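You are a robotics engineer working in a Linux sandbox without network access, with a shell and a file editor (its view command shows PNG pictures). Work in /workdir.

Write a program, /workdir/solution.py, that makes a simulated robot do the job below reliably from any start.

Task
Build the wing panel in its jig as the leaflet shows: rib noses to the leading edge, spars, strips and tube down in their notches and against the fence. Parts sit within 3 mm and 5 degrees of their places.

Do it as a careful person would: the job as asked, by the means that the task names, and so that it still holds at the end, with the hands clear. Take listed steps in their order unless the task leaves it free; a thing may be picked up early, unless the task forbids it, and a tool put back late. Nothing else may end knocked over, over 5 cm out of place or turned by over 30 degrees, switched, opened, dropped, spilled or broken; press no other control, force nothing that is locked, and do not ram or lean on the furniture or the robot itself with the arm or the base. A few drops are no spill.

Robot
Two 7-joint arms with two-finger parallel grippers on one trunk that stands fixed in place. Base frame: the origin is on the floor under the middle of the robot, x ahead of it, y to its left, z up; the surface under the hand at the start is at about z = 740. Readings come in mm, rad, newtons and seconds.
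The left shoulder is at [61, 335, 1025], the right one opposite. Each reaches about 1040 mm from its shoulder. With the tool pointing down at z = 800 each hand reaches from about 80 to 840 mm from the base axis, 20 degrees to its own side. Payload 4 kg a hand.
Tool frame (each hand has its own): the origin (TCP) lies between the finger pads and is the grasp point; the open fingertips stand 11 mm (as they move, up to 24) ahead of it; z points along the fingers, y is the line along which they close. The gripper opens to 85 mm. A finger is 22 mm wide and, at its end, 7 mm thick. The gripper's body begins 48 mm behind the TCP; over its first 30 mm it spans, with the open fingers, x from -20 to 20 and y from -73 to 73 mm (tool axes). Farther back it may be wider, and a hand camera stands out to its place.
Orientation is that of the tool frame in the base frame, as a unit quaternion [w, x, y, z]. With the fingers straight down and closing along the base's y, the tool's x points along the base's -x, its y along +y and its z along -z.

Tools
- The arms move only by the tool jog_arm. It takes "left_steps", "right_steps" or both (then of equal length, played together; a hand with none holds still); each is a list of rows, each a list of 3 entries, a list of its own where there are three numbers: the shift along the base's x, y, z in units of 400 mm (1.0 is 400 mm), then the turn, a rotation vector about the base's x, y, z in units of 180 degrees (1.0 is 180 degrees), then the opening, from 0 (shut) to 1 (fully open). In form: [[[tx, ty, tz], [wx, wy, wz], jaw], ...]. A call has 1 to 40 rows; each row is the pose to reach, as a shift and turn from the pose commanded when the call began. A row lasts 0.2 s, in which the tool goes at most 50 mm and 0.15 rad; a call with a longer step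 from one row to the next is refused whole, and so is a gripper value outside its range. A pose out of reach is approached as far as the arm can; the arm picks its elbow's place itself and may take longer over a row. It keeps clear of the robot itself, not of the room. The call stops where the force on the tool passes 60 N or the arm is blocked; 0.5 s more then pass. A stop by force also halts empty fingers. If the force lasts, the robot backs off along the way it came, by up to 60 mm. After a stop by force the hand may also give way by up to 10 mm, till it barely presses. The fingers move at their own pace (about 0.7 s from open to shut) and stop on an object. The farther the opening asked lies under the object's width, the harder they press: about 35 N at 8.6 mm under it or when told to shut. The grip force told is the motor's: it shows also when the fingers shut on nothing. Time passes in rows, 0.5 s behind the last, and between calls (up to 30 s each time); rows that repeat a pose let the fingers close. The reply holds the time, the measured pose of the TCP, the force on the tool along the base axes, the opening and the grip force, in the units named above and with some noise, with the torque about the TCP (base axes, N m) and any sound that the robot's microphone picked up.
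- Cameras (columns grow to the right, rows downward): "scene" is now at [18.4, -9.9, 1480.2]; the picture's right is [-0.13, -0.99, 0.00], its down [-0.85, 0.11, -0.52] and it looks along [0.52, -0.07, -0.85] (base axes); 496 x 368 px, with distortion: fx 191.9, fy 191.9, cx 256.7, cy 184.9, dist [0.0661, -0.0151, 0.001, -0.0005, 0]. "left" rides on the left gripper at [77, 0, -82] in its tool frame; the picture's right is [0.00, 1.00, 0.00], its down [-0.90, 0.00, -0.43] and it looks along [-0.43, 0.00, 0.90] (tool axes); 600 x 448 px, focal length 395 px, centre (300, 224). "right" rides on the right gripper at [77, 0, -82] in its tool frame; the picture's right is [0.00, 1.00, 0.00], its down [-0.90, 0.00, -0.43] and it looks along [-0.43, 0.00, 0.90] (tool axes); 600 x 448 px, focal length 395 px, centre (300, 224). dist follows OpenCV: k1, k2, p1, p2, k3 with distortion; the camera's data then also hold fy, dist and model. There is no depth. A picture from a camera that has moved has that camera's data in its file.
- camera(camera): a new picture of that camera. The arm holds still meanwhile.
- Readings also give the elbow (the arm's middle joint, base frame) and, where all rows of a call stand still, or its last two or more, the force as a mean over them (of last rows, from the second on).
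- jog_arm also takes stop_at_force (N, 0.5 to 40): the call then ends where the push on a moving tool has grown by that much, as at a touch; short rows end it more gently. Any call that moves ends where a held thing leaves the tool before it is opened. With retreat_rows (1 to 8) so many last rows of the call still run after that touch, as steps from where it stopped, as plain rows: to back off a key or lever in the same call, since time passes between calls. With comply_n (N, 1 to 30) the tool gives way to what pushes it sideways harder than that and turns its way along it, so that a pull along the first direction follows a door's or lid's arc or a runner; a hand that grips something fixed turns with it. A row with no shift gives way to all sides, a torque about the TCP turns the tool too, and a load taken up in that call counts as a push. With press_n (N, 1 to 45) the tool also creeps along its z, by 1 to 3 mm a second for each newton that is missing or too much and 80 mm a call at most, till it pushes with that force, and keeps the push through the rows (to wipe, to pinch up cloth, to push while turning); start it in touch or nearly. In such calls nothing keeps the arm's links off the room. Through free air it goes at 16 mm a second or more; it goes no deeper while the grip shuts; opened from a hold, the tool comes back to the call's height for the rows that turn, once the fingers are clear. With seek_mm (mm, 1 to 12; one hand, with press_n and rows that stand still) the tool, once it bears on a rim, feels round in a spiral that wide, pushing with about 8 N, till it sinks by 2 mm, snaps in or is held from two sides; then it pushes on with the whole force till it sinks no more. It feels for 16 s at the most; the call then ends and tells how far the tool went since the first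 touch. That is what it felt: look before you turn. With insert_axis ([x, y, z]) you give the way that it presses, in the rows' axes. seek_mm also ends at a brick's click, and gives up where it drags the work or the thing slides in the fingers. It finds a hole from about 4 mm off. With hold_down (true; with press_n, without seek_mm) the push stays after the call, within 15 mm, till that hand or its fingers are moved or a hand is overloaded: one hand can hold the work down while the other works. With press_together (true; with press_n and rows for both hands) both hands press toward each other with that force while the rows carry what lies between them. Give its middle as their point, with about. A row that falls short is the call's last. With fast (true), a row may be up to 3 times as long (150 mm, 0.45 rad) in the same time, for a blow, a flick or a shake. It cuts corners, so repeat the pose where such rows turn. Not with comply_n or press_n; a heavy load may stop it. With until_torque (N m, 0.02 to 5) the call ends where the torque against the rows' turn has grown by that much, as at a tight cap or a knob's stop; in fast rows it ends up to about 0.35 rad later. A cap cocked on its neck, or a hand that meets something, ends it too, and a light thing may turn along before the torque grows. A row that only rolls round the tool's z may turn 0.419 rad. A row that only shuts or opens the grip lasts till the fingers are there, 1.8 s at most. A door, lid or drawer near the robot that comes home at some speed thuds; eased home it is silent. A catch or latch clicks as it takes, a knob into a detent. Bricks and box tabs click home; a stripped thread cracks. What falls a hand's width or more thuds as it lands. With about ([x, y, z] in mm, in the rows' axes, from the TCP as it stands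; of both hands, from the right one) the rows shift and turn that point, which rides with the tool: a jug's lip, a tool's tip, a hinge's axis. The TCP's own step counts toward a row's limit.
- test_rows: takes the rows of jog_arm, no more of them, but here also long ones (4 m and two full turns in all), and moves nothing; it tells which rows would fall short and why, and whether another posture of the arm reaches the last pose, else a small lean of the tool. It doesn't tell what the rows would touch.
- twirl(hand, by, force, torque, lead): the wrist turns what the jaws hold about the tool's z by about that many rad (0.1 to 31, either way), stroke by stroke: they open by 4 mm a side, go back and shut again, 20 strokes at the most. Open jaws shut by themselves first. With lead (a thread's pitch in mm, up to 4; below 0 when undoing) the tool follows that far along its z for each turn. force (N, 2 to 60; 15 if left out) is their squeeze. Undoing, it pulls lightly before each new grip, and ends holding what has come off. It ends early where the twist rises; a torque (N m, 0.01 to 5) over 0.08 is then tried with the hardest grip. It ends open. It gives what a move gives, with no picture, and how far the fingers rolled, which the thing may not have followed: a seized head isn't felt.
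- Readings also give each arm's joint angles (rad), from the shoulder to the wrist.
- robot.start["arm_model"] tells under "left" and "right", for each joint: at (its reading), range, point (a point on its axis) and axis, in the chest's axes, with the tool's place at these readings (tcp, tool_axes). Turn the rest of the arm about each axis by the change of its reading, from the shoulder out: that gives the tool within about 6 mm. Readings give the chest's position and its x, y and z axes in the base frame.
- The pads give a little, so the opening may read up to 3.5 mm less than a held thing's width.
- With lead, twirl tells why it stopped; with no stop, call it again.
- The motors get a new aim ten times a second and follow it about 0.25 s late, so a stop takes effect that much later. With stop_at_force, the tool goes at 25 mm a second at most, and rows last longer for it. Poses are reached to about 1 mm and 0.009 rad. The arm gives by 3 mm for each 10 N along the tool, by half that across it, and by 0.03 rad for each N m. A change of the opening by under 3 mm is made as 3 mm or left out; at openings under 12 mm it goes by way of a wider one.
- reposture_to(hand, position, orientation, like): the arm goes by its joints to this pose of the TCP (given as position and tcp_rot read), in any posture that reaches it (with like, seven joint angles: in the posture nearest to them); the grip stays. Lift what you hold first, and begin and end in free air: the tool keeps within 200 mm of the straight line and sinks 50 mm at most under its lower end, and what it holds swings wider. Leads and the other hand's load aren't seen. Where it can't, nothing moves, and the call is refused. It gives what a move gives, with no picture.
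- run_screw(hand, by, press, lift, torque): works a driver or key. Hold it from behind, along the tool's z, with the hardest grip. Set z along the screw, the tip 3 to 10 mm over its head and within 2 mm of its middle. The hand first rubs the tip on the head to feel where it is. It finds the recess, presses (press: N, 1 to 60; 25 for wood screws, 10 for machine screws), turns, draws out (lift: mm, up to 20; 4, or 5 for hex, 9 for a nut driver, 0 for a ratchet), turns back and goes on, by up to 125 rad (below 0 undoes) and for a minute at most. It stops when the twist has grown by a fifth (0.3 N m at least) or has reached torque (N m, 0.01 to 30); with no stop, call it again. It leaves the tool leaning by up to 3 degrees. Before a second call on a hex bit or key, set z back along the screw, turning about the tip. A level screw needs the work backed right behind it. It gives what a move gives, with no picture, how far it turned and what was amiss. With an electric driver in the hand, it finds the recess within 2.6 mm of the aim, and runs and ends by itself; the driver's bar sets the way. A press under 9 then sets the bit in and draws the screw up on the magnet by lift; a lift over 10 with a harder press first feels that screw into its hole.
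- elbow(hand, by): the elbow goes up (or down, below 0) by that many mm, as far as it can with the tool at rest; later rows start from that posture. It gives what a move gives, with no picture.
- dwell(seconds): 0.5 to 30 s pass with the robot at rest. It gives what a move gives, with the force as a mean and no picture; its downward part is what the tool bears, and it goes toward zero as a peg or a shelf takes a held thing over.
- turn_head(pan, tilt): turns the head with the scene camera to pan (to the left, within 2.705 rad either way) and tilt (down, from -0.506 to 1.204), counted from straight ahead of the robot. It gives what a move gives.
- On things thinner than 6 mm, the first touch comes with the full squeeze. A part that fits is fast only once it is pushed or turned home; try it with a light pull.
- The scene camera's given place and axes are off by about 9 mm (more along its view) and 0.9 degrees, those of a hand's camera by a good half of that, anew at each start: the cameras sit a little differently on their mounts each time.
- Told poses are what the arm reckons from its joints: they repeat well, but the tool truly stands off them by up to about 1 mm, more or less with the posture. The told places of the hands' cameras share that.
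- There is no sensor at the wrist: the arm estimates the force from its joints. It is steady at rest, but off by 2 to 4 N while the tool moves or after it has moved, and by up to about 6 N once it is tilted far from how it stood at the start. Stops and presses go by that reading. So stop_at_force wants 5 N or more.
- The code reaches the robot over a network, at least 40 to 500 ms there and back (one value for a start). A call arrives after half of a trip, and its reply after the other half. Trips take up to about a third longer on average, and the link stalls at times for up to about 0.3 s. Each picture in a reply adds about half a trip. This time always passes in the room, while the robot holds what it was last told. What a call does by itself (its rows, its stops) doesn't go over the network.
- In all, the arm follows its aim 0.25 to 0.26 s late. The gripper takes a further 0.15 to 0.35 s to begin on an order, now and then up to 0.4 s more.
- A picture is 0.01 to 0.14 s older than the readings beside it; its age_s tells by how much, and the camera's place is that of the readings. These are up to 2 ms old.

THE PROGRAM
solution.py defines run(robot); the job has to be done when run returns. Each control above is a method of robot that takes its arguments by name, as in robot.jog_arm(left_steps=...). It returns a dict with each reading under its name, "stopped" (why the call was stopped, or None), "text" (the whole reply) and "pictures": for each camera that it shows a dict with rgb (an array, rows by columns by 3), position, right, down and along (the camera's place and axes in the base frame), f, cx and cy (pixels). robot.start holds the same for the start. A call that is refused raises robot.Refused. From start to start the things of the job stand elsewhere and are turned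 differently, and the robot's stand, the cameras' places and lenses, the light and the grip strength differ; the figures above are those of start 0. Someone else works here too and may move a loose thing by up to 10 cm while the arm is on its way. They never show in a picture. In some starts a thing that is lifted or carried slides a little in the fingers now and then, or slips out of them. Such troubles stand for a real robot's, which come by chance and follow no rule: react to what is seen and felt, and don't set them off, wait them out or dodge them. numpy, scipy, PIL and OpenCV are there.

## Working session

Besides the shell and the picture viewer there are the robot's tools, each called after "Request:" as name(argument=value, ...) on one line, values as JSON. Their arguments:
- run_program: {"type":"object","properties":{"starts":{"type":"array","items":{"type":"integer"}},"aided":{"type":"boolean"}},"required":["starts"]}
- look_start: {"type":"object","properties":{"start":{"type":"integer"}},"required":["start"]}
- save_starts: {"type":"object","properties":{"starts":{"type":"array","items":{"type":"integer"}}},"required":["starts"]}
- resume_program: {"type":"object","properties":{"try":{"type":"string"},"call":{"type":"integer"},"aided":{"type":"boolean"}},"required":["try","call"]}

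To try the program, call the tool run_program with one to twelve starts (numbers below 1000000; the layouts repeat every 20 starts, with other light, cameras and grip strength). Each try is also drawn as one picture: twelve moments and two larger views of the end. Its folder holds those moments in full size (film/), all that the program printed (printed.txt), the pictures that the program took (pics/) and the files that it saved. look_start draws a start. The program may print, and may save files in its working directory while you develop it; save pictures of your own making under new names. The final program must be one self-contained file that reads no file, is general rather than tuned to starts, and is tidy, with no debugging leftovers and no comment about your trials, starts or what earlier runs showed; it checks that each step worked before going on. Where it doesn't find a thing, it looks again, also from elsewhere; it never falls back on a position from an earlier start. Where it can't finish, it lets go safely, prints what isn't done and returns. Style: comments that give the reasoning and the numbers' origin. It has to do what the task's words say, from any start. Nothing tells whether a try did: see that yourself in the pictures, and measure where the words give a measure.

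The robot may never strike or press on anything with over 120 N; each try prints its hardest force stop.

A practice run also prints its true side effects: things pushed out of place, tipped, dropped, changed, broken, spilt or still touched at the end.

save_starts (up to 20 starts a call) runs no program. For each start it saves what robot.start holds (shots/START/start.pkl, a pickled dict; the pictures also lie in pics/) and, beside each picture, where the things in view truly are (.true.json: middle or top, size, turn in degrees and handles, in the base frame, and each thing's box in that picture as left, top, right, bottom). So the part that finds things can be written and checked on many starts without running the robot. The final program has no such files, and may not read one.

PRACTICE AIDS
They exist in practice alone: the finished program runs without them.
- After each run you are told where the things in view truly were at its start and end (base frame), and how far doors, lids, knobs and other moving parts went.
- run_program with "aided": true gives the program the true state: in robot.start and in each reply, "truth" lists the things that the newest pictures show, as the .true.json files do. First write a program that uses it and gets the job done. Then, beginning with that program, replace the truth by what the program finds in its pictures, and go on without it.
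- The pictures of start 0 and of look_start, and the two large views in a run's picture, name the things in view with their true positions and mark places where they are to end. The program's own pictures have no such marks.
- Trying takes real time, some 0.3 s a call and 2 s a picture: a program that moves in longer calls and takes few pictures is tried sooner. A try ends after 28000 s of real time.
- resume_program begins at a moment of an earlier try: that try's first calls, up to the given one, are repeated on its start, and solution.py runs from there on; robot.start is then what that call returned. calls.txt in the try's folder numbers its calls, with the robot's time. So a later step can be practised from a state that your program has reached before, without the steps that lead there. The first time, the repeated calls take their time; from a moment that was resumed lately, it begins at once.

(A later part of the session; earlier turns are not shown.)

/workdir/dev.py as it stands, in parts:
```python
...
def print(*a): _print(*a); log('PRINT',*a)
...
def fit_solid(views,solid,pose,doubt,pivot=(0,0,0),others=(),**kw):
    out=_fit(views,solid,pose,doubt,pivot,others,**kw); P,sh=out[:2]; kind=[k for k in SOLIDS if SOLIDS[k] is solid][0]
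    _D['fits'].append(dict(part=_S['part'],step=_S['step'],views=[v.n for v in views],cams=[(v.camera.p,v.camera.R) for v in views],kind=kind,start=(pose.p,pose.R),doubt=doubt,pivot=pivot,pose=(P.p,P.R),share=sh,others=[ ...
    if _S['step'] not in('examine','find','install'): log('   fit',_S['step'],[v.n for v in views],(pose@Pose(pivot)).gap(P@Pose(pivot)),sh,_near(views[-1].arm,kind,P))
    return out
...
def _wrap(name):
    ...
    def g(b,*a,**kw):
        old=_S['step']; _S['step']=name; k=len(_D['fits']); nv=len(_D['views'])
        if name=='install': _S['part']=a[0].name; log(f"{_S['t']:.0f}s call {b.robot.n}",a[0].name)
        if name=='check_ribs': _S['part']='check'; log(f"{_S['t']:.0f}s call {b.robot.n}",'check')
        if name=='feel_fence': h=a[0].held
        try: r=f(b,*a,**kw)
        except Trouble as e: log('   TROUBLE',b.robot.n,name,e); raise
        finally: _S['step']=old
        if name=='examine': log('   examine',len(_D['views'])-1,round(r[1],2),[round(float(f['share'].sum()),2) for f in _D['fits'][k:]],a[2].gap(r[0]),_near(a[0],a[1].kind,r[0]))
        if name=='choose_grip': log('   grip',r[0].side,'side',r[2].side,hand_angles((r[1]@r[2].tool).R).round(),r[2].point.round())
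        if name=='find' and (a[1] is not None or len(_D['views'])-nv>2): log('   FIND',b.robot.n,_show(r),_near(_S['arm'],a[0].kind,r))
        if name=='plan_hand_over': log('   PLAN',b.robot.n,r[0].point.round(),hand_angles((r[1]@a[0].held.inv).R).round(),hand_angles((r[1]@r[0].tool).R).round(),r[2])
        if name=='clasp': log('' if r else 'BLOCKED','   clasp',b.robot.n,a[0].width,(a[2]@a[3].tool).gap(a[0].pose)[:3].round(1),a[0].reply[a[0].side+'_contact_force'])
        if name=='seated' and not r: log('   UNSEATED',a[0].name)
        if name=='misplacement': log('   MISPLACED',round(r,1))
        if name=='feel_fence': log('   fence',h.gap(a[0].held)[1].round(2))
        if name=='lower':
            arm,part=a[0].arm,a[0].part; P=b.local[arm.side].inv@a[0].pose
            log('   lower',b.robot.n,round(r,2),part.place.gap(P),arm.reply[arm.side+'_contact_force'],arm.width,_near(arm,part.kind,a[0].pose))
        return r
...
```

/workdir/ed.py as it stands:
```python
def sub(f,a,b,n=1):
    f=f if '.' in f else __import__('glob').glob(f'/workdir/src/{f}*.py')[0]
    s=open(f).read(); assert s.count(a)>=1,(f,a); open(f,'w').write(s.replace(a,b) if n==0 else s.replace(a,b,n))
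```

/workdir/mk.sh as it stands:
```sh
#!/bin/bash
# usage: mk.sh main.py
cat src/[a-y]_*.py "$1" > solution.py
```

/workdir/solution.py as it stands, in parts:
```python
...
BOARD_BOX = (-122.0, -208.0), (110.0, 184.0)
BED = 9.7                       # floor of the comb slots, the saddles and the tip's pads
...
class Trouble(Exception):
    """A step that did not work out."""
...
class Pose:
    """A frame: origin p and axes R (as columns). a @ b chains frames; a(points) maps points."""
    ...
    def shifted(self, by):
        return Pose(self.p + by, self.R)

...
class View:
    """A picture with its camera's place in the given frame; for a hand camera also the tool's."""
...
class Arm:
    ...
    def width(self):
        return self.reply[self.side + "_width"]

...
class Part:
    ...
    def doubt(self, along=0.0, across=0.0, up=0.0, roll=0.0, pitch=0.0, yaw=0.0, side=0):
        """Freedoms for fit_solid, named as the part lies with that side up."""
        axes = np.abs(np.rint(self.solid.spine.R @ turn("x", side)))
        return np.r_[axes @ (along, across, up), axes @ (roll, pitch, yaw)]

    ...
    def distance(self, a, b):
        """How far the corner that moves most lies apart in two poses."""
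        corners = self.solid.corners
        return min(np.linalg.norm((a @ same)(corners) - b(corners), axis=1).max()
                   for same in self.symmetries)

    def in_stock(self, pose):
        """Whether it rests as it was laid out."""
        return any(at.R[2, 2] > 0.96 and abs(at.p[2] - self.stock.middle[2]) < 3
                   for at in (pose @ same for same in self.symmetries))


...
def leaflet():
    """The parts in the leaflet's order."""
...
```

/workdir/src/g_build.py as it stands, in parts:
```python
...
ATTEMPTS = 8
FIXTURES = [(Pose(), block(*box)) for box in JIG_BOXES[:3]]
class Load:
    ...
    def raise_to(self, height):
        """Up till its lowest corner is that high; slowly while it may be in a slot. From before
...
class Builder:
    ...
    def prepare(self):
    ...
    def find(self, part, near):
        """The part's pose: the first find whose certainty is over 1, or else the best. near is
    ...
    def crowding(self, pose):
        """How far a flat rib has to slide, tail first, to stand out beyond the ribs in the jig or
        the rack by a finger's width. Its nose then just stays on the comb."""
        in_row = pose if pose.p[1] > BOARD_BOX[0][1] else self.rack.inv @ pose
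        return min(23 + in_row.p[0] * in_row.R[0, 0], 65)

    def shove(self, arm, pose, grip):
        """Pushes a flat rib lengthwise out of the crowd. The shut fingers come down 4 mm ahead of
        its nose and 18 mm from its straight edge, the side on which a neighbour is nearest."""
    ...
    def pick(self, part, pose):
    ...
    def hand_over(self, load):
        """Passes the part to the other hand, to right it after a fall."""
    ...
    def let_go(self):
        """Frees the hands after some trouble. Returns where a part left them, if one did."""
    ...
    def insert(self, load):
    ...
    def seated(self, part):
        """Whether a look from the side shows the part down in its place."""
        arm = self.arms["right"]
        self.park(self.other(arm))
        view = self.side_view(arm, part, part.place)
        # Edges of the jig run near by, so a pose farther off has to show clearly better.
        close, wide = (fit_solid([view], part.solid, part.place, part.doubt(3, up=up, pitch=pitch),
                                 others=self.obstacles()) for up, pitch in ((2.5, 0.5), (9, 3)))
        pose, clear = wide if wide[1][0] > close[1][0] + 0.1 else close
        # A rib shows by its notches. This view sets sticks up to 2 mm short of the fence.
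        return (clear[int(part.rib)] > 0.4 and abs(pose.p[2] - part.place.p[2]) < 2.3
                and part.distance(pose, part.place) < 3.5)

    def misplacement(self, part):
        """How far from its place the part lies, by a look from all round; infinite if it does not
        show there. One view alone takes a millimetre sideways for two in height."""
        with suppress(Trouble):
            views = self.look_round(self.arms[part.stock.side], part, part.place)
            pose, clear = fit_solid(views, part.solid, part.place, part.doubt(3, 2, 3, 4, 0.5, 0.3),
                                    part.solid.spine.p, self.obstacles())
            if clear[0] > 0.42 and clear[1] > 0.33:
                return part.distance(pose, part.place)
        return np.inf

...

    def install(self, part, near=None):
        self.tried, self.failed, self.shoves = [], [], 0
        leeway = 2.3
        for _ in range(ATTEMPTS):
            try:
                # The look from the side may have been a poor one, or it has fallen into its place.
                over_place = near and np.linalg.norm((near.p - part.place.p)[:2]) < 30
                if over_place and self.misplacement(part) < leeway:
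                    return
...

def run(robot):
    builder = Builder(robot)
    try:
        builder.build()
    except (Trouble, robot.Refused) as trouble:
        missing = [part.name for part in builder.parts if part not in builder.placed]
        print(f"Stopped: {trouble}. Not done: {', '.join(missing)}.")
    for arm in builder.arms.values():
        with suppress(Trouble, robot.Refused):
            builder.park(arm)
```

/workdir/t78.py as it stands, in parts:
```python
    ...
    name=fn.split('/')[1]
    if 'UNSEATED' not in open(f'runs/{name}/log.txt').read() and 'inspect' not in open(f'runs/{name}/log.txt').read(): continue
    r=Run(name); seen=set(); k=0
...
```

View /workdir/s.png

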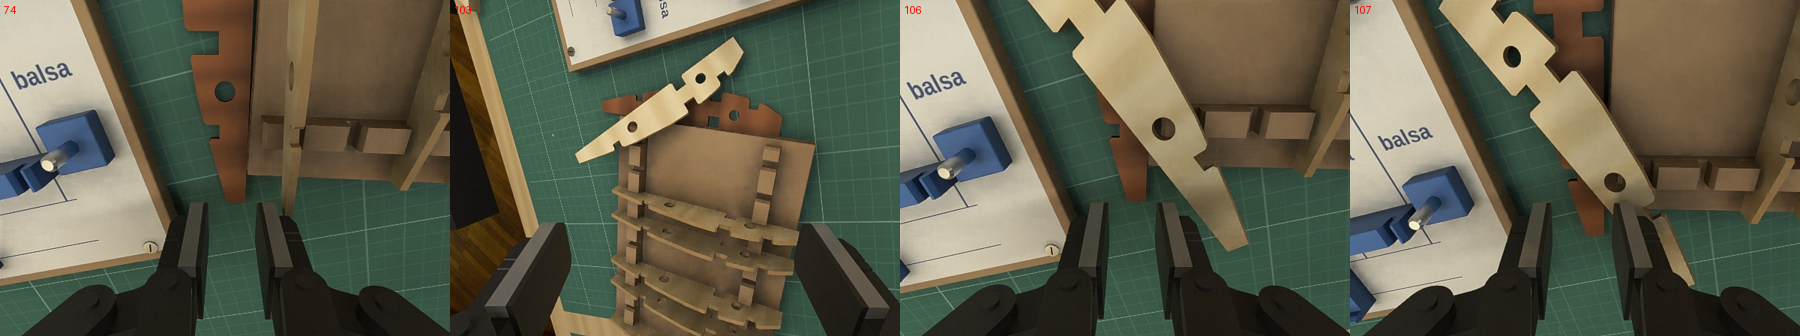

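```bash
cd /workdir && python - <<'E'
from ed import sub
sub('g_','''        """How far a flat rib has to slide, tail first, to stand out beyond the ribs in the jig or
        the rack by a finger's width. Its nose then just stays on the comb."""
        in_row = pose if pose.p[1] > BOARD_BOX[0][1] else self.rack.inv @ pose
        return min(23 + in_row.p[0] * in_row.R[0, 0], 65)
''','''        """How far a flat rib has to slide, tail first, to stand out beyond the ribs in the jig or
        the rack. With a finger's width out, its nose just stays on their comb; on the table it can
        go on till the whole hand is clear."""
        in_row = pose if pose.p[1] > BOARD_BOX[0][1] else self.rack.inv @ pose
        ahead = in_row.p[0] * in_row.R[0, 0]
        return min(23 + ahead, 65) if pose.p[2] > -5 else np.clip(55 + ahead, 15, 90)
''')
sub('f_','''    def in_stock(self, pose):''','''    def miss(self, pose):
        """How far it lies from its place. Nothing sinks into its seat, but a dark strip in the
        shade looks 2 mm lower than it is."""
        sunk = (self.place(self.solid.spine.p) - pose(self.solid.spine.p))[2]
        return self.distance(pose.shifted((0, 0, np.clip(sunk, 0, 2.5))), self.place)

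    def in_stock(self, pose):''')
sub('g_','''        return (clear[int(part.rib)] > 0.4 and abs(pose.p[2] - part.place.p[2]) < 2.3
                and part.distance(pose, part.place) < 3.5)
''','''        return (clear[int(part.rib)] > 0.4 and -3.5 < pose.p[2] - part.place.p[2] < 2.3
                and part.miss(pose) < 3.5)
''')
sub('g_','''                return part.distance(pose, part.place)
        return np.inf''','''                return part.miss(pose)
        return np.inf''')
s=open('src/g_build.py').read()
a=s.index('    def install(self'); b=s.index('def run(robot)')
s=s[:a]+'''    def install(self, part, near=None, leeway=2.3):
        """Brings the part to within leeway of its place. Returns how often it was picked up."""
        self.tried, self.failed, self.shoves = [], [], 0
        picks = 0
        for _ in range(ATTEMPTS):
            try:
                # The look from the side may have been a poor one, or it has fallen into its place.
                over_place = near and np.linalg.norm((near.p - part.place.p)[:2]) < 30
                if over_place and self.misplacement(part) < leeway:
                    return picks
                untouched, near = near is None, self.find(part, near)
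                if untouched and part.rib and part.in_stock(near):
                    self.rack = near
                if part.miss(near) < leeway:
                    return picks
                # These looks are up to 1.5 mm off, so a part that stays near the limit will do.
                leeway += 0.4 * (part.miss(near) < 4)
                self.failed.append(near)
                load = self.pick(part, near)
                self.failed.pop()
                picks += 1
                load.raise_to(part.carry)
                while not load.ready:
                    load = self.hand_over(load)
                self.insert(load)
                if self.seated(part):
                    return picks
                near = part.place
            except (Trouble, self.robot.Refused) as trouble:
                print(f"{part.name}: {trouble}")
                near = self.let_go() or near
        raise Trouble(f"the {part.name} could not be put in")

    def recheck(self, rounds=3):
        """The ribs and what lies on them weigh next to nothing, so work beside them may have
        unseated one. It is put back if nothing lies on it, and that may in turn jolt another."""
        on_top = [part for part in self.placed if part.place.p[2] > BED]
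        bare = [rib for rib in self.placed if rib.rib and all(
            abs(rib.place.p[1] - part.place.p[1]) > part.solid.half for part in on_top)]
        picks = 0
        for part in bare + on_top:
            self.placed.remove(part)
            if not self.seated(part):
                # A stick that has left its notches is 6 mm off or more.
                picks += self.install(part, part.place, 2.3 if part.rib else 4.0)
            self.placed.append(part)
        if picks and rounds > 1:
            self.recheck(rounds - 1)

    def build(self):
        self.prepare()
        for part in self.parts:
            picks = self.install(part)
            self.placed.append(part)
            # The edges close in on the ribs; after them, only a fall or a second try is a risk.
            if part.kind == "trailing" or picks > 1 and len(self.placed) > 12:
                self.recheck()


'''+s[b:]
open('src/g_build.py','w').write(s)
d=open('dev.py').read().replace("name=='check_ribs'","name=='recheck'"); open('dev.py','w').write(d)
E
awk 'length>100' src/*.py; ./mk.sh /dev/null; cat > t92.py <<'E'
import glob,pickle,numpy as np,cv2
from multiprocessing import Pool
from solution import *
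np.set_printoptions(precision=2,suppress=True,linewidth=200)
def mk(v,cam):
    p=dict(v['pic']); p['rgb']=cv2.imdecode(p['rgb'],1)
    V=View(p,Pose(*v['jig']),Pose(*v['tool']),v['width'],v['mount'],v['gains']); V.camera=Pose(*cam); return V
def one(run):
    D=pickle.load(open(run+'/data.pkl','rb')); parts=leaflet(); out=[]
    F=[f for f in D['fits'] if f['step']=='seated' and f['part']=='rear strip']
    if not F: return run,out
    f=F[-1]; view=mk(D['views'][f['views'][0]],f['cams'][0])
    for part in [p for p in parts if p.place.p[2]>BED]:
        others=FIXTURES+[(p.place,p.solid) for p in parts if p is not part]
        close,wide=(fit_solid([view],part.solid,part.place,part.doubt(3,up=up,pitch=pitch),others=others) for up,pitch in ((2.5,.5),(9,3)))
        pose,clear=wide if wide[1][0]>close[1][0]+.1 else close
        dz=pose.p[2]-part.place.p[2]; ok=clear[0]>.4 and -3.5<dz<2.3 and part.miss(pose)<3.5
        out.append(f"{'ok' if ok else 'NO'} {clear[0]:.2f} {dz:4.1f} {part.miss(pose):.1f}")
    return run,out
for run,out in Pool(6).map(one,sorted(glob.glob('runs/036*')+glob.glob('runs/028*'))): print(run[5:],' | '.join(out))
E
python t92.py; grep -c UNSEATED runs/036*/log.txt | tr '\n' ' ' | sed 's/runs\/036_start//g;s/\/log.txt//g'; grep -h "UNSEATED\|MISPLACED" runs/036*/log.txt | tr '\n' ' '
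```

```text
028_start133 ok 0.51  0.6 2.2 | ok 0.65 -1.3 2.0 | NO 0.35 -0.9 0.5 | ok 0.55 -1.6 2.6
028_start134 ok 0.53  1.1 1.2 | ok 0.65 -0.4 1.8 | ok 0.56 -0.4 1.4 | ok 0.45 -1.0 2.5
028_start141 ok 0.67 -0.1 0.1 | ok 0.88 -0.3 2.1 | ok 0.65 -0.0 0.4 | ok 0.70 -1.1 2.3
028_start143 ok 0.73 -0.3 1.3 | ok 0.91 -0.5 1.8 | ok 0.62 -0.6 1.5 | ok 0.74 -1.1 2.7
028_start144 ok 0.76  1.2 2.7 | ok 0.90 -0.3 2.1 | ok 0.62  0.1 2.3 | ok 0.72 -0.4 2.6
028_start145 ok 0.67  0.4 0.7 | ok 0.85 -1.0 1.7 | ok 0.55 -0.7 1.4 | ok 0.66 -1.5 2.3
028_start146 ok 0.80 -0.3 0.8 | ok 0.93 -0.4 1.9 | ok 0.68 -0.1 0.5 | ok 0.82 -0.5 2.8
028_start147 ok 0.64 -0.4 0.9 | ok 0.79 -0.8 1.6 | ok 0.63 -0.2 1.3 | ok 0.65 -0.9 2.4
028_start148 ok 0.84  0.3 1.3 | ok 0.96 -0.2 2.2 | ok 0.66 -0.0 2.8 | ok 0.86 -0.5 2.7
028_start149 ok 0.56  0.0 0.7 | ok 0.73 -0.5 2.3 | NO 0.61 -6.5 5.0 | ok 0.63 -0.9 2.6
028_start156 ok 0.72  0.3 1.4 | ok 0.93 -0.7 2.0 | NO 0.68 -5.7 4.1 | ok 0.77 -0.4 2.2
028_start160 ok 0.55  0.0 0.3 | ok 0.74 -0.9 1.0 | ok 0.55 -0.1 0.7 | ok 0.64 -0.8 2.7
036_start224 ok 0.72  0.6 1.0 | ok 0.91 -0.2 2.1 | ok 0.56  0.1 0.4 | ok 0.71 -0.4 2.1
036_start227 ok 0.70  0.1 1.4 | ok 0.87 -0.6 0.2 | NO 0.79  5.4 5.8 | ok 0.70 -1.0 2.3
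036_start234 ok 0.84  0.8 1.4 | ok 0.94  0.1 1.5 | ok 0.75  0.3 2.0 | ok 0.84 -0.4 2.0
036_start236 ok 0.64  0.6 0.9 | ok 0.83 -0.2 2.3 | ok 0.54  0.1 2.7 | ok 0.68 -0.6 2.5
036_start237 ok 0.69 -0.5 0.5 | ok 0.85 -1.4 0.6 | NO 0.81  3.9 4.2 | ok 0.66 -1.7 2.2
036_start238 ok 0.80 -0.2 0.3 | ok 0.94 -0.5 2.3 | ok 0.79 -0.6 3.1 | ok 0.80 -1.0 2.5
036_start239 ok 0.69 -0.2 1.8 | ok 0.90 -0.9 2.1 | ok 0.60 -0.6 0.3 | ok 0.70 -1.7 2.8
036_start240 ok 0.76  0.2 0.4 | ok 0.89 -0.6 0.6 | NO 0.75  5.1 5.2 | ok 0.73 -0.9 2.5
036_start241 ok 0.62  0.2 0.5 | ok 0.82 -1.0 2.2 | ok 0.56 -0.3 2.5 | ok 0.65 -1.0 2.6
036_start242 ok 0.67 -0.5 1.0 | NO 0.75  7.8 12.2 | NO 0.43  0.3 4.3 | ok 0.67 -2.0 2.1
036_start243 
036_start244 ok 0.66  0.5 2.0 | ok 0.89 -0.6 0.8 | ok 0.64 -0.1 0.6 | ok 0.69 -1.1 2.3
224:0 227:0 234:0 236:0 237:1 238:0 239:2 240:0 241:0 242:1 243:0 244:0    MISPLACED inf    UNSEATED front strip    MISPLACED 1.5    UNSEATED front strip    MISPLACED 2.2    UNSEATED rear strip    MISPLACED 2.4    UNSEATED rear strip    MISPLACED 2.8 
```

```bash
cd /workdir && awk 'length>100' src/*.py; ./mk.sh /dev/null; python -c "import solution" && cp -r src src_v7 && wc -l solution.py
```

```text
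2014 solution.py
```

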